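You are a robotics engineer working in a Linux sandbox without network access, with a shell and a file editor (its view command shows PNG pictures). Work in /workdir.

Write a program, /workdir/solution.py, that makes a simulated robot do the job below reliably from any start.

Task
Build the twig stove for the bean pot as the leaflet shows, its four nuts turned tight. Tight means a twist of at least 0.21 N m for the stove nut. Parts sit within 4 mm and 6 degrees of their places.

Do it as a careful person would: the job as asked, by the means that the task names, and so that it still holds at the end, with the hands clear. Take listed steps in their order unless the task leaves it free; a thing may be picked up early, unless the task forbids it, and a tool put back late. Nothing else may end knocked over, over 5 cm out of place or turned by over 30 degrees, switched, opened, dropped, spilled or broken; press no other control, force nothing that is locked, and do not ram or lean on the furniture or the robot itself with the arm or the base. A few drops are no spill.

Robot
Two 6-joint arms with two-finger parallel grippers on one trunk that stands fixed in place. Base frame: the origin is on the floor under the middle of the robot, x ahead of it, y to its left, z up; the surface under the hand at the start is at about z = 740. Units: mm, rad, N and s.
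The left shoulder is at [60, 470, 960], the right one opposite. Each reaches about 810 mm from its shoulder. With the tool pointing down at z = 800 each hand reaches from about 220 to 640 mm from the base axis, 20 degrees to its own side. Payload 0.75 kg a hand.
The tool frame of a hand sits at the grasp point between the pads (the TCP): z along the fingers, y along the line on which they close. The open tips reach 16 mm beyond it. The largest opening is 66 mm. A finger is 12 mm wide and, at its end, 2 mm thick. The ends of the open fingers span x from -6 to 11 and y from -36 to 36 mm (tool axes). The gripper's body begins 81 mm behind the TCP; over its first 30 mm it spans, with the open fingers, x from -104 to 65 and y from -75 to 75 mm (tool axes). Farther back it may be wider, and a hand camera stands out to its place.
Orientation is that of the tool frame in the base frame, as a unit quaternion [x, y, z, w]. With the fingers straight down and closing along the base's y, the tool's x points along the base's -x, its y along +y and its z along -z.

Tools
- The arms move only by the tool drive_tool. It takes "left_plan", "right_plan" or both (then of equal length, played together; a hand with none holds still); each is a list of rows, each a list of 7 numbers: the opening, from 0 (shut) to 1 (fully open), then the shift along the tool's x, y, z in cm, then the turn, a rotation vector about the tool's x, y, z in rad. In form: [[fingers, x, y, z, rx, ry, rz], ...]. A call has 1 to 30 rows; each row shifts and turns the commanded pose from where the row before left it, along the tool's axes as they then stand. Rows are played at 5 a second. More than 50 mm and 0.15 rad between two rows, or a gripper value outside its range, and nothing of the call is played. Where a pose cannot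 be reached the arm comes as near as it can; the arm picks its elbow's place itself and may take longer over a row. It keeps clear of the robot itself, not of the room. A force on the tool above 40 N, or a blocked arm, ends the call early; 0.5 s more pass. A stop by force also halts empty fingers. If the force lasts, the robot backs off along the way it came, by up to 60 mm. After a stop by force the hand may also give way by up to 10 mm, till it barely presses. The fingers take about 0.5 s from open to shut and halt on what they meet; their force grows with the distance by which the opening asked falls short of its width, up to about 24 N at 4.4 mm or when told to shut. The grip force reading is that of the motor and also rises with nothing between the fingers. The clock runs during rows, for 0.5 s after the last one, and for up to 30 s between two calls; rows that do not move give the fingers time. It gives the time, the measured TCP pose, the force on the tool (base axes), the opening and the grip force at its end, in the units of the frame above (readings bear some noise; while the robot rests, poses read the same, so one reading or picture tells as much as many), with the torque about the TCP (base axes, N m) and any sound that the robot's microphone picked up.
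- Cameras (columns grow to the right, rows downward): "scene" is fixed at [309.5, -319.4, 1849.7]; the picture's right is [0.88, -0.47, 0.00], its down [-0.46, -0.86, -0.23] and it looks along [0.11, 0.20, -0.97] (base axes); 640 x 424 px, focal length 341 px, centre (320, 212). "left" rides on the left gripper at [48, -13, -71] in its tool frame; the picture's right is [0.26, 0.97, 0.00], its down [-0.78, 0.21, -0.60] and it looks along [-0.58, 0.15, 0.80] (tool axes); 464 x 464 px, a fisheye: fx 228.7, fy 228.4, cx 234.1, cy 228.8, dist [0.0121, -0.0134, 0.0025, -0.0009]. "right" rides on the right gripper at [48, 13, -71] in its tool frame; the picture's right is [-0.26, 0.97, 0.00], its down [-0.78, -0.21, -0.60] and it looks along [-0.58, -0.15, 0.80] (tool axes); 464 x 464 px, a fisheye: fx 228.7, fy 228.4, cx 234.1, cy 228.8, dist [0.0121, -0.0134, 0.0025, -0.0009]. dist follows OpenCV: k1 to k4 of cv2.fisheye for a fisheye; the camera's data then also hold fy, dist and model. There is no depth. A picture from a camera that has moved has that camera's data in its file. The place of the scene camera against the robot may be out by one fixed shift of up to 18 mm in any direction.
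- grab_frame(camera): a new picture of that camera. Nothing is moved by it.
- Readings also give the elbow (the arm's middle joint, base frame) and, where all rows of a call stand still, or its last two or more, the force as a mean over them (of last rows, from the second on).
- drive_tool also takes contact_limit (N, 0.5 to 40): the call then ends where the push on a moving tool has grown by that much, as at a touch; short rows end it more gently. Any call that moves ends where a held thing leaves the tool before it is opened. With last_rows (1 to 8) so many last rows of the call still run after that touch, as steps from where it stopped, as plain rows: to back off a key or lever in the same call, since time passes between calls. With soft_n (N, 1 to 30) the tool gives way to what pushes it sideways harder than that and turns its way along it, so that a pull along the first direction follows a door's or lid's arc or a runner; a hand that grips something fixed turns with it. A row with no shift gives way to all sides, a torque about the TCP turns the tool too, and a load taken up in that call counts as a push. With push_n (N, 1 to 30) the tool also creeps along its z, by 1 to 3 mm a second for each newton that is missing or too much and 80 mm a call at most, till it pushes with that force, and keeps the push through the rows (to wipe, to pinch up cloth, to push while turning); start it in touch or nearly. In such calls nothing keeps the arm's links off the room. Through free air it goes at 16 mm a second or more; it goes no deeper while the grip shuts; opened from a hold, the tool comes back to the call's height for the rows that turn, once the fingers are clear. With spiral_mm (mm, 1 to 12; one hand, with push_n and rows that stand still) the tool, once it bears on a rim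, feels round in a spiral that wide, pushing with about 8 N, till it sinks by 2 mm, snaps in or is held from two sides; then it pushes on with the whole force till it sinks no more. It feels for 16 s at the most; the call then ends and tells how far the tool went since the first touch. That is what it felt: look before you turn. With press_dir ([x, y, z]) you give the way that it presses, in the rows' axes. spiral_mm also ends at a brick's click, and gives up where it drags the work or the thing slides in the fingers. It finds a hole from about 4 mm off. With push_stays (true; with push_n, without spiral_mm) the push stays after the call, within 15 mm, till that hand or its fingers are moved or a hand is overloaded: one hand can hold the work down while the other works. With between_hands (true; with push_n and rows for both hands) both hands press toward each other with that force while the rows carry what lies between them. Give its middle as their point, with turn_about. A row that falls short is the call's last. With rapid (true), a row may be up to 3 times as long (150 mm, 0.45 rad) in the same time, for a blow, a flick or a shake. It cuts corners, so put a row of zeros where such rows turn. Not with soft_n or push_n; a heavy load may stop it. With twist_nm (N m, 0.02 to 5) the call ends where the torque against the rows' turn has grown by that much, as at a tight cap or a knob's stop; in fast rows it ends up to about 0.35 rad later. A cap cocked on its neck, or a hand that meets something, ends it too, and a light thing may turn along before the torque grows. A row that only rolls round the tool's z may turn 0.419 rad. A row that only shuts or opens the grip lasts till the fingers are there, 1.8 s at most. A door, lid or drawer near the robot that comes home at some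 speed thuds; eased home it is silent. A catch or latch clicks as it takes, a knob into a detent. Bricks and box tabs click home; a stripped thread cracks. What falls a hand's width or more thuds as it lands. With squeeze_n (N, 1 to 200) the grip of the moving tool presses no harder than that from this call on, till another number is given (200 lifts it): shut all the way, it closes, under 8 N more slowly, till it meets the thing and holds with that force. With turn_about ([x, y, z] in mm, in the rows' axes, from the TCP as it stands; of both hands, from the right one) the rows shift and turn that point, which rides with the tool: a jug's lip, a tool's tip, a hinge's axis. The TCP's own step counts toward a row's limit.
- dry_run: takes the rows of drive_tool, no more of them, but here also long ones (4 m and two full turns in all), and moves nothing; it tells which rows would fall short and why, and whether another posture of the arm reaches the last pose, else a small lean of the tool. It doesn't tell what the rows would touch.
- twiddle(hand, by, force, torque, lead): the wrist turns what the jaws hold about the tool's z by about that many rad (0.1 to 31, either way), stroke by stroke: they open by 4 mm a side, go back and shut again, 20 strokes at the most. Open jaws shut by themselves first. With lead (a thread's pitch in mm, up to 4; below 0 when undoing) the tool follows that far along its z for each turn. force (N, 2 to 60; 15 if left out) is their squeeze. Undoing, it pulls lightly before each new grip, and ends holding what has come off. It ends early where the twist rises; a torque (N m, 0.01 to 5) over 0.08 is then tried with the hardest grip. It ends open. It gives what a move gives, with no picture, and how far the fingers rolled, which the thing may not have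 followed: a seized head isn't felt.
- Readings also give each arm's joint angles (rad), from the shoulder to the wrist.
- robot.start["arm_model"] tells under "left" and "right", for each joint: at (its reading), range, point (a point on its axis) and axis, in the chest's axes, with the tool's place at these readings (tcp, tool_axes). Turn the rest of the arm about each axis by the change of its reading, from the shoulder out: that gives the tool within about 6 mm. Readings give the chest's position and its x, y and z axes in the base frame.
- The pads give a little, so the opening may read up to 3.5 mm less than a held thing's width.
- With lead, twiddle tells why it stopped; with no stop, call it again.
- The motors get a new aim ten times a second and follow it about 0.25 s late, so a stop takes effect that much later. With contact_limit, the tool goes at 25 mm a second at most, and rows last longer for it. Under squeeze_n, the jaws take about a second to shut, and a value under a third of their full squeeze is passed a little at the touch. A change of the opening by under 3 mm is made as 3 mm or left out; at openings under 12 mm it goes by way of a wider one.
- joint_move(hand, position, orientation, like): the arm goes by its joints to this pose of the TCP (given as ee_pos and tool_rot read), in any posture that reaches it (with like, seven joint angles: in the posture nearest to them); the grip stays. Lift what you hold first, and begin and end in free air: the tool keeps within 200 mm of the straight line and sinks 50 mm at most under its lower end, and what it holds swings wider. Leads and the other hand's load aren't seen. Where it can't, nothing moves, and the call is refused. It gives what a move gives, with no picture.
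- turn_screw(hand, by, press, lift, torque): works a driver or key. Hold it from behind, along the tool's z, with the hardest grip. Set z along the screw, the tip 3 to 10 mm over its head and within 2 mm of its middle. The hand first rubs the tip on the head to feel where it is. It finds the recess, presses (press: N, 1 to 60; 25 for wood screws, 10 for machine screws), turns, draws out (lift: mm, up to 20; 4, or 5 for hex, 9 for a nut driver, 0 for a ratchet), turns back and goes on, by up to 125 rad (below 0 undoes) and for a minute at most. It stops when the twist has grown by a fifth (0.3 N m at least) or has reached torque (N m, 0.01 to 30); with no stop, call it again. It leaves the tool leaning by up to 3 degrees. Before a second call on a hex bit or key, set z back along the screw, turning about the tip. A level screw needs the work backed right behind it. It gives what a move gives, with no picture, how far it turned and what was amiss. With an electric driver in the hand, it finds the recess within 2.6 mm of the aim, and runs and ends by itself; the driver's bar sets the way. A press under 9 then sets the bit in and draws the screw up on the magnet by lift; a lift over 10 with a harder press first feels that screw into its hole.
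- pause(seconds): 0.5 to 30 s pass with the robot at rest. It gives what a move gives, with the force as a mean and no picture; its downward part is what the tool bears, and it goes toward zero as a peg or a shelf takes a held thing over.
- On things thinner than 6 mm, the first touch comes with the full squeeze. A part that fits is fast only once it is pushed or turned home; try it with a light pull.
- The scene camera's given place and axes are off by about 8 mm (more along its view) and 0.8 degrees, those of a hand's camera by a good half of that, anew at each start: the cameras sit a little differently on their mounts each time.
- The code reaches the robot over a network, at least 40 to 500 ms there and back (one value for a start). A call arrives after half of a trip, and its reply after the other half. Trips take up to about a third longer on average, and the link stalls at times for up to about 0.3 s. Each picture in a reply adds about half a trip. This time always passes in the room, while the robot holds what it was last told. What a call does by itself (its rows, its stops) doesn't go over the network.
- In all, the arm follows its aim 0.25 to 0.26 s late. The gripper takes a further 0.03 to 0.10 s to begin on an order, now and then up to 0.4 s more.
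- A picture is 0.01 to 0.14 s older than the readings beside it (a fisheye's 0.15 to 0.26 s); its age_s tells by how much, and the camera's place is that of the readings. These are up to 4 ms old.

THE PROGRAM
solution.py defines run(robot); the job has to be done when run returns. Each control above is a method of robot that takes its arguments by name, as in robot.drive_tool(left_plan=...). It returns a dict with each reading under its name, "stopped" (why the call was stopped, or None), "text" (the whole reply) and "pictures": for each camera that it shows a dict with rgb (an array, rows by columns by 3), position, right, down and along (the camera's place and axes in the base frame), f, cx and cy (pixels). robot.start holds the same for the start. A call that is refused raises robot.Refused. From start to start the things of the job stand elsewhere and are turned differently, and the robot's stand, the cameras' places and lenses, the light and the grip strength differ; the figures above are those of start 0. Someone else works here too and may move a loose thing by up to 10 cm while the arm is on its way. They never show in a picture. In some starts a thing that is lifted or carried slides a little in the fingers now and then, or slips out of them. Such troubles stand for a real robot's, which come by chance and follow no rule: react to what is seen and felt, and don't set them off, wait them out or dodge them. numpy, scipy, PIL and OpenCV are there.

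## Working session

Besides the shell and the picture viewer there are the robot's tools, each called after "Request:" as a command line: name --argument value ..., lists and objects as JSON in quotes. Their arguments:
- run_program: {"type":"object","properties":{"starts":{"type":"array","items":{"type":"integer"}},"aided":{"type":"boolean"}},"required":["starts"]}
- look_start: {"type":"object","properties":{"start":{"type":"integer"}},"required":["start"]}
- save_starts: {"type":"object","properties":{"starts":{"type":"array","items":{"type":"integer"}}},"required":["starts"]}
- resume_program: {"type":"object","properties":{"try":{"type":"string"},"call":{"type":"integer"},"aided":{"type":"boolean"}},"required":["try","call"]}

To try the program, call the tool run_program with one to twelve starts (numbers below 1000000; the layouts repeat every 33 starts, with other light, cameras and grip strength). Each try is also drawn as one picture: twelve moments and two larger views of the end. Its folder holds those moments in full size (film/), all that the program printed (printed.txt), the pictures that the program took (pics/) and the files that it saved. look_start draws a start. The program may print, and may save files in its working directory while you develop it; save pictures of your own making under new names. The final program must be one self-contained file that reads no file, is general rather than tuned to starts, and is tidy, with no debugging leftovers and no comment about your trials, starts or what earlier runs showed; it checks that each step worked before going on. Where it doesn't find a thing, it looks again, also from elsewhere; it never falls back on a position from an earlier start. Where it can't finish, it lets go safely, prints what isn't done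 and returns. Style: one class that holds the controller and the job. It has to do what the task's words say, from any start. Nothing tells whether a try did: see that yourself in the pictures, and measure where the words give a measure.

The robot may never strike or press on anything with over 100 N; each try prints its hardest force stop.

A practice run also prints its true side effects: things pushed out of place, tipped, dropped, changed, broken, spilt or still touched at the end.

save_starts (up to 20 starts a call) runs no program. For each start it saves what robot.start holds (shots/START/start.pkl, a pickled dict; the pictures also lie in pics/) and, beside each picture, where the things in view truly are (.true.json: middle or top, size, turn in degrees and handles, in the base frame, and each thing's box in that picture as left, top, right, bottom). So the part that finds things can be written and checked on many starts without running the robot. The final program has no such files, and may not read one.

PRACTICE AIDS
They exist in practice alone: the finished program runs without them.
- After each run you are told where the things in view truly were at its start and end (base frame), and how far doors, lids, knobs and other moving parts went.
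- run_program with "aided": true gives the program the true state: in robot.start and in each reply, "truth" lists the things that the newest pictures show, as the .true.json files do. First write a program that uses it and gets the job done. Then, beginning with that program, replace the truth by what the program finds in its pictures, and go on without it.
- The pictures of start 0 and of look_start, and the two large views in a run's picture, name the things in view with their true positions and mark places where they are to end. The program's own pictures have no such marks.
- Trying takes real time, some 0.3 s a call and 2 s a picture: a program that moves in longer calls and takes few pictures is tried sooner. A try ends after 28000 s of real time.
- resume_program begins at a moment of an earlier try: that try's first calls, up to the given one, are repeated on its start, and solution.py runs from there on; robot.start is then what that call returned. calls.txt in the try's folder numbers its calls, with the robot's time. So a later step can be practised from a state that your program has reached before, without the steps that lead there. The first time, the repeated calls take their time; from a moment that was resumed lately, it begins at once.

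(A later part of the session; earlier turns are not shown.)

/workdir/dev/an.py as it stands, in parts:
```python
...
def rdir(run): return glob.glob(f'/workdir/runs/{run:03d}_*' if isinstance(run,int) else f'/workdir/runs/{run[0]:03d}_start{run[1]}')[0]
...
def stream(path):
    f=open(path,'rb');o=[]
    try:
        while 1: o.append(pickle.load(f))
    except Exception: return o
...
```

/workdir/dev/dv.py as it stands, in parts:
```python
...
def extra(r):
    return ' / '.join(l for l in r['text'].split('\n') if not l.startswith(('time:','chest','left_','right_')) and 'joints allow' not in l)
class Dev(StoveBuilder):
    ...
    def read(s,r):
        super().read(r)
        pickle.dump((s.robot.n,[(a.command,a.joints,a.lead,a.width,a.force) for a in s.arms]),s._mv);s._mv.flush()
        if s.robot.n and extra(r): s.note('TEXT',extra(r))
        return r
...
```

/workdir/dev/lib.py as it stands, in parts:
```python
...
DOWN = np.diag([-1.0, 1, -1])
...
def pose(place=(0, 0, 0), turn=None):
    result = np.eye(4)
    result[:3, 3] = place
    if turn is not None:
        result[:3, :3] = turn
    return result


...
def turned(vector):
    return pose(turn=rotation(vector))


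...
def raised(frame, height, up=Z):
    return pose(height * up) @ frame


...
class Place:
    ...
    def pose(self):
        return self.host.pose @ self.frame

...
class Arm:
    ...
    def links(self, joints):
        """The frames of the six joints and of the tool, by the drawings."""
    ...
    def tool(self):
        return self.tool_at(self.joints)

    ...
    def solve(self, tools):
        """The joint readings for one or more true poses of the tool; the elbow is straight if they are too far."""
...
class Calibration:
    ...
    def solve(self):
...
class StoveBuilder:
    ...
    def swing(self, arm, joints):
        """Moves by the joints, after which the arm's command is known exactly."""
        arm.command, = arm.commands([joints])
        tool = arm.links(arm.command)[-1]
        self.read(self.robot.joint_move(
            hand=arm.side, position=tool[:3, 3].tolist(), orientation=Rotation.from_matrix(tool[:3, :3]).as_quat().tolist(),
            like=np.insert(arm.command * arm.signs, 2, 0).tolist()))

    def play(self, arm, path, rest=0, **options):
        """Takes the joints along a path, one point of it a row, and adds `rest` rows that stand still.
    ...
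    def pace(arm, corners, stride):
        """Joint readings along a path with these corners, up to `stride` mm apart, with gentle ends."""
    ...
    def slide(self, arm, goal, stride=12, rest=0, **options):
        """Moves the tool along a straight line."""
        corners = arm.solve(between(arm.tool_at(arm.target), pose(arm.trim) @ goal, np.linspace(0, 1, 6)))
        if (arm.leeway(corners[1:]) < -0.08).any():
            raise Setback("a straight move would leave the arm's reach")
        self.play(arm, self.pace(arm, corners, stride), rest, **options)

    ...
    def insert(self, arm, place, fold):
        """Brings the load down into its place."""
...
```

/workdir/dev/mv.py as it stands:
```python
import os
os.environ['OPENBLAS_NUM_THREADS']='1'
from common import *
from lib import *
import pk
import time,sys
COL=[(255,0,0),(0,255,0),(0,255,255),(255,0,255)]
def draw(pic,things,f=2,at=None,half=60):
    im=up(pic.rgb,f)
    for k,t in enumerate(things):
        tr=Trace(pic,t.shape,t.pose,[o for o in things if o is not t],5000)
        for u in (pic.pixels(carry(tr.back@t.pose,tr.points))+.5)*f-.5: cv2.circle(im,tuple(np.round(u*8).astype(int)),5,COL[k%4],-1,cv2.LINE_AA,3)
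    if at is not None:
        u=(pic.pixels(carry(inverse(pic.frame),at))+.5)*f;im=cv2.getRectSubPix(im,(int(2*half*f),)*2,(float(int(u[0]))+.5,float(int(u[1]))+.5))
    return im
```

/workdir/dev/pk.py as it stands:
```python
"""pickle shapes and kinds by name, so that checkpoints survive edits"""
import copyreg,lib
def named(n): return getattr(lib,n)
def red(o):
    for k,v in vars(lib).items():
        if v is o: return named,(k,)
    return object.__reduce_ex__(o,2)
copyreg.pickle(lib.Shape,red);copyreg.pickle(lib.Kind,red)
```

```bash
cd /workdir; cat dev/src/e_arm.py dev/src/h_find.py dev/src/h_plan.py
```

```text
# -------------------------------------------------------------------------------------- arms

class Hand:
    """The gripper at a given opening, in the tool frame."""

    EDGES = [((8.52, 0.97, 19.14), (19.09, 24.47, -34.31), 40), ((-0.9, 0.02, 17.08), (-24.04, 6.25, -48.32), 40),
             ((9.31, 0.04, 16.88), (-0.9, 0.02, 17.08), 8), ((9.31, 0.04, 16.88), (19.18, 6.14, -37.4), 20),
             ((2.65, 1.92, -0.66), (-15.69, 6.91, -52.02), 25), ((2.65, 1.92, -0.66), (10.57, 5.89, -40.8), 20)]
    SCREWS = [(12.45, 8.07, -61.2), (0.57, 7.9, -61.22), (-11.19, 7.68, -61.25)]
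    TIP = np.array([(9.3, 0, 17), (9.3, 2, 17), (-1, 0, 17), (-1, 2, 17)])
    KNEE = np.array([(19.5, 6, -38), (19.5, 25.5, -37), (-21, 5.5, -38), (-21, 25.5, -37)])
    ROOT = np.array([(x, y, z) for x in (-26, 19.5) for y in (6.5, 26.5) for z in (-50, -80)])
    BULGE = np.array([(18 + 11 * np.cos(angle), y, -48.5 + 11 * np.sin(angle))
                      for angle in np.linspace(-2, 2, 11) for y in (6.3, 26.5)])

    def __init__(self, opening):
        self.opening = opening

    def both(self, points):
        return [(points + Y * self.opening / 2) * [1, side, 1] for side in SIDES]

    def outline(self, eye):
        """The edges of the fingers that show to the hand's own camera."""
        points, runs = [], []
        for start, end, count in self.EDGES:
            points.append(start + np.linspace(0.04, 0.9, count)[:, None] * np.subtract(end, start))
            runs.append(np.tile(np.subtract(end, start) / count, (count, 1)))
        outward = np.array([rotation(Y * index * np.pi / 4)[0] for index in range(8)])
        for screw in self.SCREWS:
            points.append(screw + 0.9 * outward)
            runs.append(np.cross(Y, outward))
        runs = np.vstack(runs)
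        return np.vstack(self.both(np.vstack(points))), np.vstack([runs * [1, side, 1] for side in SIDES])

    def hides(self, points, eye):
        return np.zeros(len(points), bool)

    def pieces(self):
        """Corners of convex pieces that cover the fingers."""
        pieces = (np.vstack([self.TIP, self.KNEE]), np.vstack([self.KNEE, self.ROOT]), self.BULGE)
        return [finger for piece in pieces for finger in self.both(piece)]

    def fingers(self):
        """The fingers as a stack of boxes."""
        layers = [self.TIP + share * (self.KNEE - self.TIP) for share in (0, 0.1, 0.2, 0.35, 0.5, 0.75, 1)]
        pieces = [np.vstack(pair) for pair in zip(layers, layers[1:] + [np.vstack([self.ROOT, self.BULGE])])]
        return Shape([np.c_[finger.min(0), finger.max(0)] for piece in pieces for finger in self.both(piece)])

    def balls(self, camera_side):
        """Balls (x, y, z, radius) that cover the fingers, the gripper's body, the camera and the wrist."""
        balls = []
        for share in (0, 0.07, 0.15, 0.25, 0.38, 0.54, 0.74, 1):
            corners = self.TIP + share * (self.KNEE - self.TIP)
            radius = (corners[1, 1] - corners[0, 1]) / 2
            row = np.linspace(corners[:2].mean(0) - 0.7 * radius * X, corners[2:].mean(0) + 0.7 * radius * X, 3)
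            balls += [(*centre, radius) for centre in np.vstack(self.both(row - Z))]
        balls += [(*centre, 16) for centre in np.vstack(self.both(np.array([(-14, 16, -58), (16, 16, -54)])))]
        balls += [(x, y, -87, 15) for x in (-12, 10) for y in np.linspace(-64, 64, 9)]
        balls += [(55, 15 * camera_side, -79, 15), (34, 12 * camera_side, -85, 10)]
        balls += [(x, y, z, 15) for x, z in ((-48, -122), (-76, -119), (-98, -109)) for y in (-12, 12)]
        balls += [(0, 0, -115, 30)] + [(0, 0, z, 45) for z in (-150, -180, -210)]
        return np.array(balls)


class Arm:
    """One arm: its geometry, what has been learnt of its errors, and its latest readings.

    The six joints are waist, shoulder, elbow, forearm roll, wrist pitch and wrist roll. To get them
    to their `target`, their `command` allows for sag and runs ahead by a `lead` against friction.
    `trim` shifts the tool's goals by as much as it still misses them.
    """

    UPPER, CRANK, FORE, HAND = 305.85, 0.19595, 300.0, 199.8
    LOW = np.array([-2.4, -0.21, 0.36, -2.9, 0.3, -2.95])
    HIGH = np.array([2.4, 1.19, 2.8, 2.9, 2.16, 2.95])
    MOUNT = pose((48.3, 12.9, -70.6), Rotation.from_matrix(
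        [[-0.25668, -0.77553, -0.57677], [0.9665, -0.20576, -0.15345], [0.00033, -0.59684, 0.80236]]).as_matrix())
    LINK = Shape(rods=[(0, 0, 45, -40, 300)])
    ERROR_SPREAD = np.array([0.02, 0.03, 0.03, 0.04, 0.04, 0.08, 0.015, 0.015, 0.015, 0.015])

    def __init__(self, side):
        self.side = side
        self.sign = 1 if side == "right" else -1
        self.signs = np.array([self.sign, 1, 1, self.sign, 1, self.sign])
        self.shoulder = np.array([60, -470 * self.sign, 960.0])
        self.mount = np.diag([1, self.sign, 1, 1]) @ self.MOUNT @ np.diag([self.sign, 1, 1, 1])
        self.errors = np.zeros(10)
        self.joints = self.target = self.lead = self.command = np.zeros(6)
        self.trim = np.zeros(3)
        self.width = self.opening = 66.0
        self.force = np.zeros(3) #DEV
        self.load = self.grip = self.hold = None
        self.home, self.parked = pose((355, -455 * self.sign, 965), DOWN), True
        self.elbow_room = np.inf

    def links(self, joints):
        """The frames of the six joints and of the tool, by the drawings."""
        frame, frames = pose(self.shoulder), []
        reaches = (0, 0, self.UPPER, self.FORE, 0, 0)
        for axis, reach, angle in zip((Z, Y, Y, Z, Y, Z), reaches, joints + self.CRANK * np.array([0, 1, -1, 0, 0, 0])):
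            frame = frame @ pose(Z * reach, rotation(axis * angle))
            frames.append(frame)
        return frames + [frame @ pose(Z * self.HAND)]

    def jacobian(self, joints, point=(0, 0, 0)):
        """How a point of the tool shifts, and the tool turns, with each joint."""
        *frames, tool = self.links(joints)
        axes = np.array([frame[:3, column] for frame, column in zip(frames, (2, 1, 1, 2, 1, 2))])
        return np.hstack([np.cross(axes, carry(tool, point) - np.array(frames)[:, :3, 3]), axes]).T

    def burden(self, joints):
        """Roughly how hard the arm's weight turns each joint, in parts of the most that it can."""
        _, shoulder, elbow, roll, pitch, _ = joints.T
        level, steep = np.sin(shoulder + elbow), np.cos(shoulder + elbow)
        on_elbow = level + 0.3 * (steep * np.sin(pitch) * np.cos(roll) + level * np.cos(pitch))
        return np.array([0 * level, 0.8 * np.sin(shoulder + self.CRANK) + 0.5 * on_elbow, on_elbow,
                         -level * np.sin(pitch) * np.sin(roll),
                         level * np.cos(pitch) * np.cos(roll) + steep * np.sin(pitch), 0 * level]).T

    def bend(self, joints):
        """By how much the joints truly stand beyond their readings."""
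        return self.errors[:6] + np.r_[0, self.errors[6:], 0] * self.burden(joints)

    def tool_at(self, joints):
        return self.links(joints + self.bend(joints))[-1]

    @property
    def tool(self):
        return self.tool_at(self.joints)

    def tools_at(self, path):
        return np.array([self.tool_at(joints) for joints in path])

    def bulk(self):
        """The arm and its hand as things that can be in the way."""
        _, upper, fore, *_, tool = self.links(self.joints + self.bend(self.joints))
        return [Thing(self.LINK, upper), Thing(self.LINK, fore), Thing(GRIPPER, tool),
                Thing(Hand(self.width).fingers(), tool)]

    def balls(self):
        """Balls in the tool's frame that cover the hand and what it holds."""
        balls = Hand(max(self.width, self.opening)).balls(self.sign)
        if self.load:
            balls = np.vstack([balls, self.load.shape.balls @ self.hold.T + np.r_[self.hold[:3, 3], 0]])
        return balls

    def solve(self, tools):
        """The joint readings for one or more true poses of the tool; the elbow is straight if they are too far."""
        wrist = self.wrist(tools)
        cosine = np.clip((norm(wrist) ** 2 - self.UPPER ** 2 - self.FORE ** 2) / (2 * self.UPPER * self.FORE), -1, 1)
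        waist, elbow = np.arctan2(wrist[..., 1], wrist[..., 0]), np.arccos(cosine)
        shoulder = (np.arctan2(norm(wrist[..., :2]), wrist[..., 2])
                    - np.arctan2(self.FORE * np.sin(elbow), self.UPPER + self.FORE * cosine))
        rest = Rotation.from_euler("zy", -np.stack([waist, shoulder + elbow], -1)).as_matrix() @ tools[..., :3, :3]
        true = np.stack([waist, shoulder - self.CRANK, elbow + self.CRANK, np.arctan2(rest[..., 1, 2], rest[..., 0, 2]),
                         np.arccos(np.clip(rest[..., 2, 2], -1, 1)), np.arctan2(rest[..., 2, 1], -rest[..., 2, 0])], -1)
        return true - self.bend(true - self.bend(true))

    def wrist(self, tools):
        return tools[..., :3, 3] - self.HAND * tools[..., :3, 2] - self.shoulder

    def rise(self, joints, height):
        """The joints' way straight up to this height; it bends inward rather than straighten the elbow."""
        tool = self.tool_at(joints)
        climb = height - tool[2, 3]
        if climb < 1:
            return [joints]
        tools = np.array([raised(tool, step) for step in np.linspace(0, climb, int(climb / 20) + 2)[1:]])
        wrists, reach = self.wrist(tools), max(592, norm(self.wrist(tool)))
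        excess = norm(wrists[:, :2]) - np.sqrt(reach ** 2 - wrists[:, 2] ** 2)
        tools[:, :2, 3] -= unit(wrists[:, :2]) * np.maximum(excess, 0)[:, None]
        return [joints, *np.clip(self.solve(tools), self.LOW + 0.04, self.HIGH - 0.04)]

    def leeway(self, joints):
        """How far the joints are from the nearest of their limits, or from taking the elbow to the wall."""
        outward = -self.sign * np.sin(joints[..., 0]) * (100 + self.UPPER * np.sin(joints[..., 1] + self.CRANK))
        limits = np.minimum((joints - self.LOW) * [1, 1, 0.45, 1, 1, 1], self.HIGH - joints).min(-1)
        return np.minimum(limits, (self.elbow_room - outward) / 150)

    def sag(self, joints):
        """How far each joint's command has to stand off to bear the weight of the arm and its load."""
        loaded = 4e-6 * self.load.kind.weight * self.jacobian(joints)[2] if self.load else 0
        return loaded - np.array([0, 0.02, 0.007, 0.005, 0.005, 0]) * self.burden(joints)

    def slack(self, joints):
        """How far each joint's command has to run ahead to overcome its friction."""
        return (np.array([2.5, 5, 4, 3, 4, 1.5]) + np.array([0, 10, 4, 2, 2, 0]) * np.abs(self.burden(joints))) / 1000

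    def read(self, reply):
        """Takes in the readings; the tool's position is read more finely than the joints."""
        joints = np.delete(reply[f"{self.side}_joint angles"], 2) * self.signs
        miss = reply[f"{self.side}_ee_pos"] - self.links(joints)[-1][:3, 3]
        joints = joints + np.linalg.pinv(self.jacobian(joints)[:3]) @ miss
        self.joints, self.width = joints, reply[f"{self.side}_width"]
        self.force = np.array(reply[f"{self.side}_ft_force"]) #DEV
        if self.load:
            self.load.pose = self.tool @ self.hold

    def commands(self, path):
        """Moves the target along the path, and gives the commands that make the joints follow it."""
        result = []
        for joints in path:
            slack = self.slack(joints)
            self.target, self.lead = joints, np.clip(self.lead + 4 * (joints - self.target), -slack, slack)
            result.append(np.clip(joints + self.sag(joints) + self.lead, self.LOW, self.HIGH))
        return result



    def view(self, target, distance, shunned=()):
        """A picture of the target by whichever free hand has the best view of it; None if neither has one."""
        views = [(*self.viewpoint(arm, target, distance, 20 * DEG, self.things(), self.things(), shunned, 830), arm)
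                 for arm in self.arms if not arm.load]
        _, tool, arm = min(views, key=lambda each: each[0])
        if tool is None:
            return None
        self.travel(arm, tool, 66)
        return self.look(arm)

    def search(self, kinds, pictures, rounds):
        """Finds such parts in the pictures, and goes on looking where they may be till none is lacking."""
        for count in range(rounds + 1):
            search = Search(pictures, self.board, self.things())
            self.parts += search.find(kinds)
            kinds = search.wanted
            self.note('search', count, [kind.name for kind in kinds], search.leads) #DEV
            if not kinds or count == rounds:
                break
            for target in search.leads[:2] + search.blind_spots(50 + 25 * count, 4):
                near = [picture.eye for picture in pictures if norm(picture.eye - target) < 280]
                pictures = pictures + list(filter(None, [self.view(target, 200, near)]))

    # ---- planning

    @staticmethod
    def effort(arm, tools, opening, lift, things):
        """How awkward each of these poses of the tool is, with the way up from it; infinite if it can't be had.

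        Poses that leave the fingertips too little room are raised a little, in place.
        """
        leeway = np.min([arm.leeway(arm.solve(raised(tools, height))) for height in (0, lift)], 0)
        balls = Hand(opening).balls(arm.sign)
        balls[:, 3] += np.minimum(0.06 * (17 - balls[:, 2]), 7)
        gaps = np.full(len(tools), -10.0)
        reached = (leeway > 0.07) & (tools[:, 2, 2] < -0.3)
        gaps[reached] = clearance(tools[reached], balls, things, 8.0)
        rises = np.where(gaps > -3.5, np.clip(2 - gaps, 0, 4.5), 0)
        tools[:, 2, 3] += rises
        gaps[rises > 0] = clearance(tools[rises > 0], balls, things, 8.0)
        efforts = (40 * np.maximum(0.25 - leeway, 0) ** 2 + 0.03 * (8 - gaps) ** 2 + 0.2 * rises
                   + 2 * (1 + tools[:, 2, 2]) + 8 * tools[:, 2, 1] ** 2)
        return np.where(gaps > 0.3, efforts, np.inf)

    def grip_efforts(self, part, frame, gape, lift):
        """The efforts and the tool's poses for the part at this pose, by arm, fold and grip."""
        kind, things = part.kind, self.things(part)
        tools = np.array([kind.squared(frame) @ kind.folds[:, None] @ kind.grips] * 2)
        efforts = np.zeros(tools.shape[:3])
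        for (side, arm), width in itertools.product(enumerate(self.arms), np.unique(kind.widths)):
            chosen = np.broadcast_to(kind.widths == width, efforts.shape[1:])
            some = tools[side, chosen]
            efforts[side, chosen] = self.effort(arm, some, min(width + 2 * gape, 66), lift, things)
            tools[side, chosen] = some
        return efforts + kind.strains, tools

    def taking(self, part):
        """The efforts and the tool's poses for taking the part from where it is."""
        return self.grip_efforts(part, part.pose, part.kind.gape, self.depth(part) + 15)

    def putting(self, part, place):
        """The efforts of putting the part there, by arm and grip."""
        return self.grip_efforts(part, raised(place.pose, place.fall), 5, place.entry + 10 - place.fall)[0].min(1)

    def depth(self, part):
        """How far the part has to be lifted to be clear of what is around it."""
        heights = np.arange(5, 125, 5)
        gaps = clearance(poses(np.outer(heights, Z), np.eye(3)) @ part.pose, part.shape.balls, self.things(part))
        return heights[np.argmax(gaps > 4.5)]

    def seats(self, kind):
        host = next(part for part in self.parts if part.kind is TOPS) if kind in (NUTS, RESTS) else self.base
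        return [Place(host, frame, kind.entry, kind.fall, 0.0) for frame in kind.seats]

    def loose(self, kind):
        return [part for part in self.parts if part.kind is kind and not part.fitted]

    def free_spots(self, part, things):
        """A few places on the board or the table, in the board's frame, with room for the part and the fingers."""
        reach = part.shape.radius + (25 if part.kind.small else 5)
        spots = grid(-260, 140, -420, 420, 12)
        spots[(np.abs(spots[:, :2]) + part.shape.radius > BOARD.bounds[1, :2]).any(1), 2] = TABLE - BOARD_TOP
        places = carry(self.board.pose, spots)
        disc = np.array([(*point[:2], z, 0) for point in grid(-144, 144, -144, 144, 12) if norm(point) < reach
                         for z in (6, 15)])
        free = (clearance(poses(places, np.eye(3)), disc, things, 5.0) > 3) & (places[:, 0] > 200 + reach)
        handy = [(300, 0, TABLE), (360, -170, TABLE), (360, 170, TABLE), part.middle] if free.any() else []
        return [spots[free][index] for index in {norm(places[free] - point).argmin() for point in handy}]

    def parkings(self, part, shunned=()):
        """The places where the part can be left for the other hand, or for another grip."""
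        kind, things = part.kind, self.things(part) + list(shunned)
        slots = self.seats(kind) + self.seats(FRONTS) * (kind is WALLS) if kind is self.step is not NUTS else []
        places = ([Place(self.board, rack, 0 if kind in (PANS, GRATES, TOPS) else 18) for rack in kind.racks]
                  + [Place(slot.host, slot.frame, kind.entry, kind.fall) for slot in slots]
                  + [Place(self.board, pose(spot) @ poise) for spot in self.free_spots(part, things) for poise in kind.poises])
        others = [thing.middle for thing in things if thing.kind is kind or thing.kind is FRONTS]
        return [place for place in places if clearance(place.pose[None], part.shape.balls, things)[0] > -2
                and all(norm(other - carry(place.pose, part.shape.middle)) > 12 for other in others)]

    def relays(self, part, seat):
        """The seat and the parking places, with the effort of the rest of the way from each."""
        places = [seat] + self.parkings(part)
        efforts = np.array([self.putting(part, place).ravel() for place in places])
        links = (efforts[:, None] + efforts).min(2) + RELAY_EFFORT
        onward = np.array([place.onward for place in places])
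        for _ in range(3):
            onward = np.minimum(onward, (links + onward).min(1))
        for place, effort in zip(places, onward):
            place.onward = effort
        return places

    def pairing(self, parts, seats):
        """Like parts, each with the seat that suits it best, and the effort of it all."""
        takes = [self.taking(part)[0].min(1) for part in parts]
        puts = [self.putting(parts[0], seat) for seat in seats]
        efforts = np.array([[min((take + put).min(), min(take.min(), 15) + min(put.min(), 15) + RELAY_EFFORT)
                             for take in takes] for put in puts])
        rows, columns = linear_sum_assignment(efforts)
        return [(parts[column], seats[row]) for row, column in zip(rows, columns)], efforts[rows, columns].sum()

    def first_move(self, part, places):
        """The effort, the arm, its pose and its grip's width for the best way by one of these places."""
        efforts, tools = self.taking(part)
        efforts = efforts + np.min([self.putting(part, place) + place.onward for place in places], 0)[:, None]
        efforts += self.setbacks * self.random.random((2, 1, efforts.shape[2]))
        side, fold, grip = np.unravel_index(efforts.argmin(), efforts.shape)
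        return efforts.min(), self.arms[side], tools[side, fold, grip], part.kind.widths[grip]
```

```bash
cd /workdir; tail -30 runs/040_start36/log.txt; cd dev; cat > /tmp/e.py <<'E'
from an import *
for n,k,kw,r in stream(rdir('040')+'/replies.pkl') if False else []: pass
E
cat an.py
```

```text
[425 756] lower 9 [-1.05  0.21 -7.24] [0.8 0.  2.7]
[426 756] hold 26.7 0.88 270 0.52 [ 0.2 -0.1 -1.5  0.5 -1.3  0. ]
[426 756] drift 0.72 1001.06 0.15 [-0.   0.6  0.8  0.   0.   0.1]
[426 756] in 0 7.33 0.52 [ 0.49 -0.03 -0.08]
[426 756] inserted stove nut 0 7.33 0.52
[429 761] drift 0.72 997.04 0.2 [-0.6  1.1  0.3  0.  -0.   0.2]
[429 761] seated stove nut 0.81 1.09 [ 0.3 -0.4  6.4  0.1 -1.5 -0.1]
[429 761] CHECKPOINT put stove nut
[429 761] stroke 0.55 right 29 0.08
[432 769] drift 0.84 1162.42 0.76 [ 0.7  1.3  0.6 -0.2 -0.3  0.1]
[432 769] seated stove nut 0.69 0.42 [-0.2 -0.2  5.3  0.6  0.2 -0. ]
[433 772] settle [0.61 1.69 0.95]
[434 772] settle [0.28 0.96 0.39]
[435 778] stroked 0 28 26.4 [ 0.05 -0.01  0.09]
[436 782]     back [-1.3   1.14  1.35]
[437 788] stroked 0 28 26.9 [ 0.09 -0.14  0.05]
[438 792]     back [-1.17 -0.06  0.85]
[439 798] stroked 0 28 26.6 [ 0.02 -0.03  0.06]
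[440 803]     back [-0.96 -0.2   1.05]
[441 808] stroked 0 28 25.9 [-0.3   0.27  0.05]
[442 813]     back [-1.18 -0.07  0.45]
[443 818] stroked 0 28 26.6 [-0.19  0.31  0.09]
[444 822]     back [-1.37 -1.47  0.64]
[445 828] stroked 0 28 26.9 [ 0.03 -0.06  0.08]
[446 832]     back [-0.58 -0.99  1.24]
[447 837] stroked 0 28 25.9 [-0.27  0.34  0.06]
[448 842]     back [-0.48 -0.46 -0.26]
[449 847] TEXT stopped in row 19 (right hand): the torque grew by the amount asked; the commanded pose is now the measured one
[449 847] stroked 1 23 27.0 [-0.13 -0.01 -0.19]
[450 851]     back [  2.89  -4.08 -10.83]
"""offline analysis of Dev runs"""
from mv import *
def rdir(run): return glob.glob(f'/workdir/runs/{run:03d}_*' if isinstance(run,int) else f'/workdir/runs/{run[0]:03d}_start{run[1]}')[0]
def lookn(run): return [int(f[-8:-4]) for f in sorted(glob.glob(rdir(run)+'/looks/*.pkl'))]
def look(run,n,arms=None):
    d=pickle.load(open(rdir(run)+'/looks/%04d.pkl'%n,'rb'));p=Picture(d['data']);a=Arm(d['side']);a.errors=d['errors'];a.mount=d['mount'];a.joints=d['joints'];a.width=d['width']
    if arms: b=arms[d['side']=='right'];a.errors=b.errors;a.mount=b.mount
    p.arm=a;p.joints=d['joints'];p.frame=a.tool@a.mount;p.n=n;p.truth=d['truth']
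    for piece in Hand(d['width']).pieces(): p.cover(carry(inverse(a.mount),piece))
    return p
def stream(path):
    f=open(path,'rb');o=[]
    try:
        while 1: o.append(pickle.load(f))
    except Exception: return o
def ck(run,n=None):
    fs=sorted(glob.glob(rdir(run)+'/ck_*.pkl'),key=lambda f:int(f.split('_')[-1][:-4]))
    return pickle.load(open(fs[-1] if n is None else fs[0] if n==0 else rdir(run)+'/ck_%d.pkl'%n,'rb'))
def lab(im,t):
    im=np.ascontiguousarray(im).copy();cv2.putText(im,str(t),(4,18),0,.6,(255,255,0),2);return im
def surveys():
    o={}
    for d in sorted(glob.glob('/workdir/runs/*/ck_*.pkl')):
        r,s=d.split('/')[-2].split('_start')
        if 19<=int(r)<=23: o[int(s)]=(int(r),int(s))
    return [o[k] for k in sorted(o)]
def filepic(f):
    d=json.load(open(f[:-4]+'.json'));d['rgb']=cv2.imread(f)[...,::-1];return Picture(d)
def survey(r,pics=True):
    c=ck(r);b=StoveBuilder.__new__(StoveBuilder);b.step=None;b.setbacks=0;b.__dict__.update(c);b.note=b.say=lambda *a:None
    for t,s in zip(b.fixtures,(TABLE_TOP,STAND,BOARD,BASE,LEAFLET,WALL_AND_SILL)): t.shape=s
    aside=min(b.board.pose[1,3],-18)
    if len(b.fixtures)<6: b.fixtures.append(Thing(WALL_AND_SILL,pose(Y*aside)))
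    for a in b.arms: a.__dict__.update({**Arm(a.side).__dict__,**{k:v for k,v in a.__dict__.items() if k!='home'}})
    b.right.elbow_room=20-aside
    return b,[look(r,n,b.arms) for n in lookn(r)] if pics else None
def truths(r):
    seen={}
    for n,k,kw,rep in stream(rdir(r)+'/replies.pkl'):
        for t in rep.get('truth') or []:
            if not any(u['name']==t['name'] and norm(np.subtract(u['centre'],t['centre']))<6 for u in seen.values()): seen[len(seen)]=t
    return list(seen.values())
def state(run,n=None):
    b=StoveBuilder.__new__(StoveBuilder);b.__dict__.update(ck(run,n));b.note=b.say=lambda *a:None;b.mark=lambda *a:None
    return b
```

```bash
cd /workdir/dev; cat > /tmp/e.py <<'E'
from an import *
for n,k,kw,r in stream(rdir(40)+'/replies.pkl'):
    if n in (404,405,406,407,408,409,447,448,449,450,451):
        s='left' if n<420 else 'right'
        print(n,k,{a:(len(b) if a.endswith('plan') else b) for a,b in kw.items()},r.get('time'),r.get(s+'_ee_pos'),r.get(s+'_width'),r.get(s+'_joint angles'),r.get(s+'_ft_force'),r.get('stopped'))
        print('    ',' / '.join(l for l in r['text'].split('\n') if not l.startswith(('time:','chest','left_','right_')) and 'joints allow' not in l))
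        if n in (450,): print(np.array(kw[s+'_plan']).round(3))
E
python - < /tmp/e.py; cat src/d_vision.py | sed -n 1,400p | head -300
```

```text
404 drive_tool {'left_plan': 10, 'rapid': True, 'twist_nm': 0.3} 716.9 [516.5, 19.0, 894.0] 26.9 [0.618, 0.867, 0.0, 0.902, 0.641, 1.04, -1.127] [-12.5, 7.4, 0.3] None
     
405 drive_tool {'left_plan': 9, 'rapid': True} 720.0 [514.0, 16.0, 900.2] 41.9 [0.955, 0.852, 0.0, 0.927, -0.682, 1.025, 1.26] [-8.3, 11.3, -0.1] None
     
406 drive_tool {'left_plan': 10, 'rapid': True, 'twist_nm': 0.3} 722.0 [514.6, 16.8, 899.7] 25.9 [0.922, 0.77, 0.0, 1.077, -0.63, 0.838, 1.108] [-1.6, 5.4, -2.4] stopped in row 4 (left hand): the torque grew by the amount asked; the commanded pose is now the measured one
     stopped in row 4 (left hand): the torque grew by the amount asked; the commanded pose is now the measured one
407 drive_tool {'left_plan': 2, 'rapid': True} 723.1 [514.5, 10.4, 915.2] 41.9 [0.96, 0.853, 0.0, 0.878, -0.681, 1.052, 1.267] [-8.8, 11.1, -0.8] None
     
408 drive_tool {'left_plan': 25, 'rapid': True, 'twist_nm': 0.33999999999999997} 729.4 [519.7, 20.1, 904.7] 0.0 [0.614, 0.836, 0.0, 0.935, 0.658, 1.004, -1.147] [-11.0, 7.7, 0.5] None
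     
409 drive_tool {'left_plan': 1, 'squeeze_n': 200} 731.2 [523.1, 22.9, 905.0] 14.1 [0.607, 0.836, 0.0, 0.934, 0.656, 1.002, -1.148] [0.1, 0.3, 1.1] None
     
447 drive_tool {'right_plan': 21, 'rapid': True, 'twist_nm': 0.3} 837.4 [368.7, -139.2, 895.7] 25.9 [0.824, 0.426, 0.0, 1.532, -0.007, 1.201, 2.236] [6.0, 7.1, -1.1] None
     
448 drive_tool {'right_plan': 18, 'rapid': True} 842.2 [364.7, -135.5, 897.6] 41.9 [0.834, 0.415, 0.0, 1.541, -0.007, 1.187, -2.63] [6.4, 6.9, -1.8] None
     
449 drive_tool {'right_plan': 21, 'rapid': True, 'twist_nm': 0.3} 846.8 [373.1, -138.2, 897.3] 27.0 [0.819, 0.433, 0.0, 1.515, -0.01, 1.208, 1.391] [-0.3, -1.4, -0.9] stopped in row 19 (right hand): the torque grew by the amount asked; the commanded pose is now the measured one
     stopped in row 19 (right hand): the torque grew by the amount asked; the commanded pose is now the measured one
450 drive_tool {'right_plan': 16, 'rapid': True} 850.7 [361.4, -132.1, 908.1] 41.8 [0.843, 0.394, 0.0, 1.538, -0.003, 1.201, -2.658] [5.8, 7.5, -1.2] None
     
[[ 0.64  0.01  0.21 -1.47 -0.04 -0.01 -0.  ]
 [ 0.64  0.53 -0.12 -0.24  0.    0.01 -0.09]
 [ 0.64 -0.1   0.49  0.02 -0.01 -0.   -0.22]
 [ 0.64  0.06  0.06  0.56  0.01  0.01 -0.31]
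 [ 0.64  0.05  0.1   0.29  0.    0.01 -0.31]
 [ 0.64  0.02  0.12 -0.   -0.    0.   -0.31]
 [ 0.64  0.04  0.12  0.    0.    0.   -0.31]
 [ 0.64  0.18  0.14  0.01 -0.    0.   -0.31]
 [ 0.64  0.07  0.14 -0.25  0.   -0.01 -0.31]
 [ 0.64 -0.03  0.07 -0.57  0.01 -0.01 -0.31]
 [ 0.64  0.02  0.12 -0.06  0.   -0.   -0.31]
 [ 0.64  0.02  0.12  0.01 -0.    0.   -0.31]
 [ 0.64  0.17  0.14  0.01 -0.    0.   -0.31]
 [ 0.64  0.09  0.16  0.   -0.    0.   -0.31]
 [ 0.64  0.01  0.09  0.   -0.    0.   -0.22]
 [ 0.64  0.    0.04  0.   -0.   -0.   -0.09]]
451 drive_tool {'right_plan': 30, 'rapid': True, 'twist_nm': 0.3} 857.6 [368.5, -127.7, 906.9] 0.0 [0.84, 0.422, 0.0, 1.497, -0.005, 1.213, -0.34] [-4.1, -5.2, 1.3] None
     
# ---------------------------------------------------------------------------------- pictures

class Picture:
    """A camera's picture and its edges; `frame` is the pose of the camera."""

    DIRECTIONS = 8
    CONTRAST = 0.025
    PINHOLE = (1 / 3, 2 / 15, 17 / 315, 62 / 2835)

    def __init__(self, data):
        rgb = np.asarray(data["rgb"], np.float32)
        self.rgb = np.asarray(data["rgb"], np.uint8) #DEV
        axes = np.array([data["right"], data["down"], data["along"]]).T
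        self.frame = pose(data["position"], Rotation.from_matrix(axes).as_matrix())
        self.focal = np.array([data["f"], data.get("fy", data["f"])], np.float32)
        self.centre = np.array([data["cx"], data["cy"]], np.float32)
        self.bend = np.float32([*data.get("dist", self.PINHOLE)[::-1], 1])
        rows, columns = np.indices(rgb.shape[:2])
        self.clear = np.hypot(columns - self.centre[0], rows - self.centre[1]) < 1.065 * self.focal[0]
        self.clear[[0, 1, -2, -1]] = self.clear[:, [0, 1, -2, -1]] = False
        self.shade = cv2.GaussianBlur(np.log(rgb + 60), (0, 0), 0.6)
        self.arm = self.joints = None

    @property
    def eye(self):
        return self.frame[:3, 3]

    def cover(self, corners):
        """Masks what a convex piece with these corners hides."""
        depth = unit(corners.mean(0))
        flat = corners / (corners @ depth)[:, None]
        rim = flat[cv2.convexHull(np.float32(np.cross(flat, depth)[:, :2]), returnPoints=False)[:, 0]]
        rim = np.linspace(rim, np.roll(rim, -1, 0), 6, endpoint=False, axis=1).reshape(-1, 3)
        border = [np.round(self.pixels(rim)).astype(np.int32)]
        hidden = cv2.fillPoly(np.zeros(self.clear.shape, np.uint8), border, 1)
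        self.clear &= cv2.polylines(hidden, border, True, 1, 5) == 0

    def pixels(self, points):
        """Where points of the camera's frame show."""
        aside = np.sqrt(points[..., 0] ** 2 + points[..., 1] ** 2 + 1e-12)
        angle = np.arctan2(aside, points[..., 2])
        scale = angle * np.polyval(self.bend, np.minimum(angle, 1.4) ** 2) / aside
        return points[..., :2] * scale[..., None] * self.focal + self.centre

    def cells(self, pixels):
        rows, columns = self.clear.shape
        return (np.clip(pixels[..., 1] + 0.5, 0, rows - 1).astype(int),
                np.clip(pixels[..., 0] + 0.5, 0, columns - 1).astype(int))

    def shows(self, points, things=()):
        """Which points of the base frame are in view."""
        shown = self.clear[self.cells(self.pixels(carry(inverse(self.frame), points)))]
        shown[shown] = ~screened(points[shown], self.eye, things)
        return shown

    def _worth(self, strength):
        return strength ** 2 / (strength ** 2 + self.CONTRAST ** 2)

    @cached_property
    def edge_nearness(self):
        """For each direction, a map that is high on edges that face that way and fades off them."""
        across = cv2.Sobel(self.shade, -1, 1, 0, scale=1 / 8)
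        down = cv2.Sobel(self.shade, -1, 0, 1, scale=1 / 8)
        mean = np.full((1, 3), 1 / 3)
        xx, yy, xy = (cv2.transform(a * b, mean) for a, b in ((across, across), (down, down), (across, down)))
        strength, facing = np.sqrt(xx + yy), np.arctan2(2 * xy, xx - yy) / 2
        rows, columns = np.indices(strength.shape, np.float32)
        dx, dy = np.cos(facing), np.sin(facing)
        beside = np.maximum(cv2.remap(strength, columns + dx, rows + dy, cv2.INTER_LINEAR),
                            cv2.remap(strength, columns - dx, rows - dy, cv2.INTER_LINEAR))
        crest = (strength >= beside) & self.clear
        worth, facing = self._worth(strength[crest]), facing[crest]
        kernels = [cv2.getStructuringElement(kind, (3, 3)) for kind in (cv2.MORPH_CROSS, cv2.MORPH_RECT)]
        maps = np.zeros((self.DIRECTIONS, *strength.shape), np.float32)
        for index, layer in enumerate(maps):
            layer[crest] = worth * np.cos(facing - index * np.pi / self.DIRECTIONS) ** 8
            for kernel in kernels * 3:
                np.maximum(layer, 0.72 * cv2.dilate(layer, kernel), out=layer)
        maps[:, ~self.clear] = 0.2
        return maps

    def enclosure(self, known):
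        """A map that is high inside small closed outlines, other than those of the known things."""
        explained = np.zeros(self.edge_nearness.shape, np.uint8)
        for thing in known:
            trace = Trace(self, thing.shape, thing.pose, [other for other in known if other is not thing], 3000)
            explained[(trace.facing, *self.cells(self.pixels(carry(trace.back @ thing.pose, trace.points))))] = 1
        explained |= np.roll(explained, 1, 0) | np.roll(explained, -1, 0)
        narrow, long = [], []
        for index, layer in enumerate(self.edge_nearness):
            layer = np.maximum(layer - 0.3, 0) / 0.7 * (cv2.dilate(explained[index], np.ones((7, 7))) == 0)
            way, sides = rotation(Z * index * np.pi / self.DIRECTIONS)[:2, 0], []
            for reach in (15, -15, 26, -26):
                ends = np.round(26 + np.outer([2 * np.sign(reach), reach], way)).astype(int).tolist()
                sides.append(cv2.dilate(layer, cv2.line(np.zeros((53, 53), np.uint8), *ends, 1)).clip(0))
            narrow.append(np.sqrt(sides[0] * sides[1]))
            long.append((sides[2] + sides[3]) / 2)
        return np.sqrt(cv2.GaussianBlur(np.max(narrow * np.roll(long, self.DIRECTIONS // 2, 0), 0), (0, 0), 1.5))

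    def edges_across(self, pixels, normals, reach):
        """Offsets and worth of the edges that cross each normal within so many pixels."""
        offsets = np.arange(-reach - 1, reach + 1.1, 0.5)
        line = pixels[:, None] + offsets[:, None] * normals[:, None]
        aside = (normals[:, ::-1] * [1.2, -1.2])[:, None]
        left, middle, right = (cv2.remap(self.shade, (line + side * aside).astype(np.float32), None, cv2.INTER_CUBIC)
                               for side in (-1, 0, 1))
        profile = (left + middle + right) / 3
        strength = norm(profile[:, 2:] - profile[:, :-2]) / 3 ** 0.5
        skew = norm(right - left)[:, 2:-2] / 3 ** 0.5 / 2.4
        before, peak, after = strength[:, :-2], strength[:, 1:-1], strength[:, 2:]
        crest = (peak > before) & (peak >= after) & (skew < 0.7 * peak) & self.clear[self.cells(line[:, 2:-2])]
        worth = self._worth(peak) * crest * (peak / (strength.max(1, keepdims=True) + 1e-9)) ** 0.3
        places = offsets[2:-2] + crest * 0.25 * (after - before) / np.maximum(2 * peak - before - after, 1e-9)
        best = np.argsort(-worth, axis=1)[:, :3]
        return np.take_along_axis(places, best, 1), np.take_along_axis(worth, best, 1)


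class Trace:
    """Evenly spread points of as much of a shape's outline as a picture can show."""

    def __init__(self, picture, shape, frame, others, most):
        self.picture, self.back = picture, inverse(picture.frame)
        eye, seen = carry(inverse(frame), picture.eye), self.back @ frame
        points, runs = shape.outline(eye)
        pixels = picture.pixels(carry(seen, points))
        strokes = picture.pixels(carry(seen, points + runs)) - pixels
        lengths = norm(strokes) * picture.clear[picture.cells(pixels)]
        spacing = max(2.0, lengths.sum() / most)
        chosen = np.diff(np.floor(np.cumsum(np.minimum(lengths, spacing)) / spacing), prepend=0) > 0
        chosen[chosen] = ~shape.hides(points[chosen], eye)
        chosen[chosen] = ~screened(carry(frame, points[chosen]), picture.eye, others)
        self.points, self.runs = points[chosen], runs[chosen]
        self.length = np.maximum(lengths[chosen], spacing).sum()
        facing = np.arctan2(-strokes[chosen, 0], strokes[chosen, 1]) / np.pi
        self.facing = np.round(facing * picture.DIRECTIONS).astype(int) % picture.DIRECTIONS

    def __len__(self):
        return len(self.points)

    def nearness(self, frames):
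        """For each of some poses near the trace's own, how near its points lie to edges, summed up."""
        pixels = self.picture.pixels(carry_all(np.float32(self.back @ frames), np.float32(self.points)))
        return self.picture.edge_nearness[(self.facing, *self.picture.cells(pixels))].sum(1)

    def project(self, frame):
        """Pixels and normals of the points, and how the pixels move with the pose."""
        frame = self.back @ frame
        seen = carry(frame, self.points)
        pixels = self.picture.pixels(seen)
        slope = np.stack([self.picture.pixels(seen + 0.01 * axis) - pixels for axis in frame[:3, :3].T], -1) * 100
        along = unit(np.einsum("nij,nj->ni", slope, self.runs))
        return pixels, along[:, ::-1] * [1, -1], np.concatenate([slope, np.cross(self.points[:, None], slope)], 2)

    def edges(self, frame, reach):
        """How the points move across the outline with the pose, and the edges that lie that way.

        At a short reach, an edge counts only for the line of the outline that it is nearest to.
        """
        pixels, normals, motion = self.project(frame)
        motion = np.einsum("ni,nij->nj", normals, motion)
        places, worth = self.picture.edges_across(pixels, normals, reach)
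        if reach <= 3:
            pixels, normals = np.float32(pixels), np.float32(normals)
            tangents = normals[:, ::-1] * np.float32([1, -1])
            across, along = (ways @ pixels.T - (ways * pixels).sum(1, keepdims=True) for ways in (normals, tangents))
            across *= (np.abs(along) < 0.6 * self.length / len(self)) & (np.abs(normals @ normals.T) > 0.9)
            worth *= places < 0.6 * np.where(across > 0.8, across, np.inf).min(1, keepdims=True)
            worth *= places > 0.6 * np.where(across < -0.8, across, -np.inf).max(1, keepdims=True)
        return motion, places, worth


class Match:
    """A shape's pose as fitted to pictures.

    `share` is how much of its visible outline lies on their edges, `length` that outline's length
    in pixels, `information` what the pictures alone tell of the pose, and `surprise` how far the
    pose is from the one expected, in squared deviations.
    """

    def __init__(self, frame, share=0.0, length=0.0, information=np.zeros((6, 6)), surprise=0.0):
        self.pose, self.share, self.length = frame, share, length
        self.information, self.surprise = information, surprise

    @property
    def merit(self):
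        return self.share - 0.002 * self.surprise


class Fit:
    """Fits a shape to the edges of some pictures, near a guess of its pose with a given covariance."""

    def __init__(self, pictures, shape, guess, spread, others=()):
        self.pictures, self.shape, self.others = pictures, shape, others
        self.guess, self.spread, self.firmness = guess, spread, np.linalg.inv(spread)

    def _traces(self, frame, most):
        most = max(100, most / max(1, len(self.pictures)))
        traces = (Trace(picture, self.shape, frame, self.others, most) for picture in self.pictures)
        return [trace for trace in traces if len(trace) >= 10]

    def _search(self, traces, count):
        """Promising poses, by annealed random search."""
        random, total = np.random.default_rng(0), sum(map(len, traces))
        root = np.linalg.cholesky(self.spread)
        scaled = np.vstack([trace.project(self.guess)[2] for trace in traces]).reshape(-1, 6) @ root
        sizes, ways = np.linalg.eigh(scaled.T @ scaled / total)
        sizes, root = np.sqrt(np.maximum(sizes, 1e-9)), root @ ways

        def frames(draws):
            changes = draws @ root.T
            return self.guess @ poses(changes[:, :3], Rotation.from_rotvec(changes[:, 3:]).as_matrix())

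        def scores(draws):
            tried = frames(draws)
            return sum(trace.nearness(tried) for trace in traces) / total - 0.002 * (draws ** 2).sum(1)

        draws = random.normal(size=(int(np.clip(12 * np.prod(1 + sizes / 2), 200, 2500)), 6))
        draws[0] = 0
        values = scores(draws)
        for keep, tries, stride in ((24, 16, 3.0), (14, 20, 2.0), (8, 24, 1.2), (count, 30, 0.7)):
            leaders = []
            for index in np.argsort(-values)[:200]:
                if len(leaders) < keep and (norm((draws[leaders] - draws[index]) * sizes) > 2.5).all():
                    leaders.append(index)
            steps = random.normal(size=(len(leaders), tries, 6)) * np.minimum(0.6 * stride / sizes, 0.6)
            steps[:, 0] = 0
            trials = draws[leaders, None] + steps
            values = scores(trials.reshape(-1, 6)).reshape(-1, tries)
            draws, values = trials[np.arange(len(leaders)), values.argmax(1)], values.max(1)
        return list(frames(draws[values > 0.8 * values.max() - 0.01]))

    def _settle(self, traces, frame, widths):
        """Draws the outline onto the nearest edges, heeding ever nearer ones."""
        edges = [trace.edges(frame, round(2 * widths[0] + 1)) for trace in traces]
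        motion, places, worth = (np.vstack(column) for column in zip(*edges))
        before, change = to_change(inverse(self.guess) @ frame), np.zeros(6)
        trust = min(1.0, 150 / len(places)) / 0.6 ** 2
        for width in widths:
            misses = places - (motion @ change)[:, None]
            likely = worth * np.exp(-0.5 * (misses / width) ** 2)
            weights = likely / (likely.sum(1, keepdims=True) + 0.15) * trust
            information = motion.T @ (weights.sum(1)[:, None] * motion)
            pull = motion.T @ (weights * misses).sum(1) - self.firmness @ (before + change)
            change = change + np.linalg.solve(information + self.firmness, pull)
        share = (worth * np.exp(-0.5 * ((places - (motion @ change)[:, None]) / 0.9) ** 2)).max(1).mean()
        length, total = sum(trace.length for trace in traces), before + change
        return Match(frame @ from_change(change), share, length, information, total @ self.firmness @ total)

    def best(self, rivals=4):
        """The best match, after so many rival poses have been followed up."""
        few, traces = self._traces(self.guess, 220), self._traces(self.guess, 450)
        if not few or not traces:
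            return Match(self.guess)
        starts = self._search(few, rivals) + [self.guess]
        best = max((self._settle(traces, start, (2, 2, 1.5, 1.5, 1, 1, 1)) for start in starts), key=merit)
        traces = self._traces(best.pose, 900)
        if not traces:
            return Match(self.guess)
        for widths in ((1.5, 1.5, 1.2, 1, 1), (1, 0.8, 0.7, 0.7), (0.7, 0.7, 0.7)):
            best = self._settle(traces, best.pose, widths)
        return best


def merit(match):
    return match.merit


def scan(pictures, shape, stances, places, others=(), most=60):
    """Tries each stance of the shape at all of some neighbouring places; gives scores and poses, best first."""
    found = []
    for stance in stances:
        frames = poses(places + stance[:3, 3], stance[:3, :3])
        traces = [Trace(picture, shape, pose(places.mean(0)) @ stance, others, most) for picture in pictures]
        scores = sum(trace.nearness(frames) for trace in traces) / (sum(map(len, traces)) + 10)
        found.append((scores.max(), frames[scores.argmax()]))
    return sorted(found, key=lambda pair: -pair[0])
```

```bash
cd /workdir/dev; cat > /tmp/e.py <<'E'
from an import *
for d in sorted(glob.glob('/workdir/runs/0[234]*_start*')):
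    if not os.path.exists(d+'/moves.pkl'): continue
    R={n:(k,kw,r) for n,k,kw,r in stream(d+'/replies.pkl')}
    M=dict(stream(d+'/moves.pkl'))
    ns=sorted(M)
    for i,n in enumerate(ns):
        if n in R and (R[n][2].get('stopped') or 'out of reach' in R[n][2]['text']):
            k,kw,r=R[n]
            s=int('right_plan' in kw)
            print(d[-11:],n,' / '.join(l for l in r['text'].split('\n') if not l.startswith(('time:','chest','left_','right_')) and 'joints allow' not in l)[:150])
            a=Arm(['left','right'][s])
            for m in ns[max(i-1,0):i+4]:
                c,j=M[m][s][:2]
                print('      ',m,R[m][0] if m in R else '',(a.links(j)[-1][:3,3]-a.links(c-a.sag(j))[-1][:3,3]).round(1))
E
python - < /tmp/e.py | tail -80
```

```text
020_start35 35 the right upper arm leant on something, up to 52 N / hardest press of base, trunk or arm so far: 52 N / stops so far: 1 / stopped in row 18 (right han
       33 drive_tool [-2.9 -2.6  0.6]
       35 drive_tool [20.5  9.4 -2.5]
020_start40 29 the right forearm leant on something, up to 20 N / stops so far: 1 / stopped in row 7 (right hand): the arm was blocked (forearm on something outside)
       27 drive_tool [0.3 1.4 5.8]
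       29 drive_tool [90.8 59.4  9.7]
024_start36 72 stops so far: 1, the hardest at 40 N / stopped in row 30 (left hand): the force on the tool passed its limit at 40 N (the readings are from after the 
       70 drive_tool [ -5.1   5.7 -12.1]
       72 drive_tool [-5.7  9.2  3. ]
032_start36 321 right hand out of reach, approached as far as the arm can: row 4 (row 4: the arm would meet the other arm; short by 9.0 mm and 0.035 rad)
       319 drive_tool [-1.1 -3.5  2.6]
       321 drive_tool [-95.5  68.9  68.1]
040_start36 406 stopped in row 4 (left hand): the torque grew by the amount asked; the commanded pose is now the measured one
       405 drive_tool [0.4 1.7 7.2]
       406 drive_tool [-1.4 -2.3 11.4]
       407 drive_tool [ 0.6 -3.9 22.8]
       408 drive_tool [ 3.3 -1.3 22.1]
       409 drive_tool [ 6.7  1.5 22.4]
040_start36 449 stopped in row 19 (right hand): the torque grew by the amount asked; the commanded pose is now the measured one
       448 drive_tool [ 1.3  1.6 -6.3]
       449 drive_tool [ 7.1  0.  -6.5]
       450 drive_tool [-1.1  4.4  4.3]
       451 drive_tool [-1.1  4.  15.1]
       452 drive_tool [2.  3.3 5.9]
```

```bash
cd /workdir; cat > solution.py <<'E'
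import sys,time
sys.path.insert(0,'/workdir/dev')
from dv import *
def run(robot):
    b=Dev(robot);a=b.right
    H=pose((355,-455,900),DOWN);H2=pose((330,-200,950),DOWN)
    def rep(t): print(t,(a.links(a.joints)[-1][:3,3]-a.links(a.target)[-1][:3,3]).round(1),((a.joints-a.target)*1000).round(0))
    def tour(t):
        b.slide(a,H2,30,rest=2);rep(t+' far');b.slide(a,H,30,rest=2);rep(t+' home')
    b.swing(a,a.solve(H));rep('swing');tour('0')
    for i in range(2):
        print(b.play(a,b.pace(a,[a.target,a.solve(H@turned(Z*1.5))],100),twist_nm=.02,rapid=True),a.tool[:3,3]);b.read(b.robot.pause(seconds=2));print(a.tool[:3,3])
        tour('twist')
    b.swing(a,a.solve(H));rep('swing');tour('resync')
    try: b.slide(a,raised(H,-40),5,contact_limit=.5)
    except Setback as e: print(e,a.tool[:3,3]);b.read(b.robot.pause(seconds=2));print(a.tool[:3,3])
    tour('contact');b.swing(a,a.solve(H));rep('swing');tour('resync')
    b.slide(a,pose((260,-540,900),DOWN),30)
    try: b.slide(a,pose((260,-540,690),DOWN),6)
    except Setback as e: print(e,a.tool[:3,3]);b.read(b.robot.pause(seconds=2));print(a.tool[:3,3])
    b.slide(a,pose((260,-540,900),DOWN),30)
    tour('force');b.swing(a,a.solve(H));rep('swing');tour('resync')
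    r=b.robot.drive_tool(right_plan=[[1,-4,0,0,0,0,0]]*12);b.read(r);print(extra(r));a.command=a.target=a.joints
    b.play(a,b.pace(a,[a.target,a.solve(H)],30))
    tour('reach');b.swing(a,a.solve(H));rep('swing');tour('resync')
E
```

```text
(no output)
```

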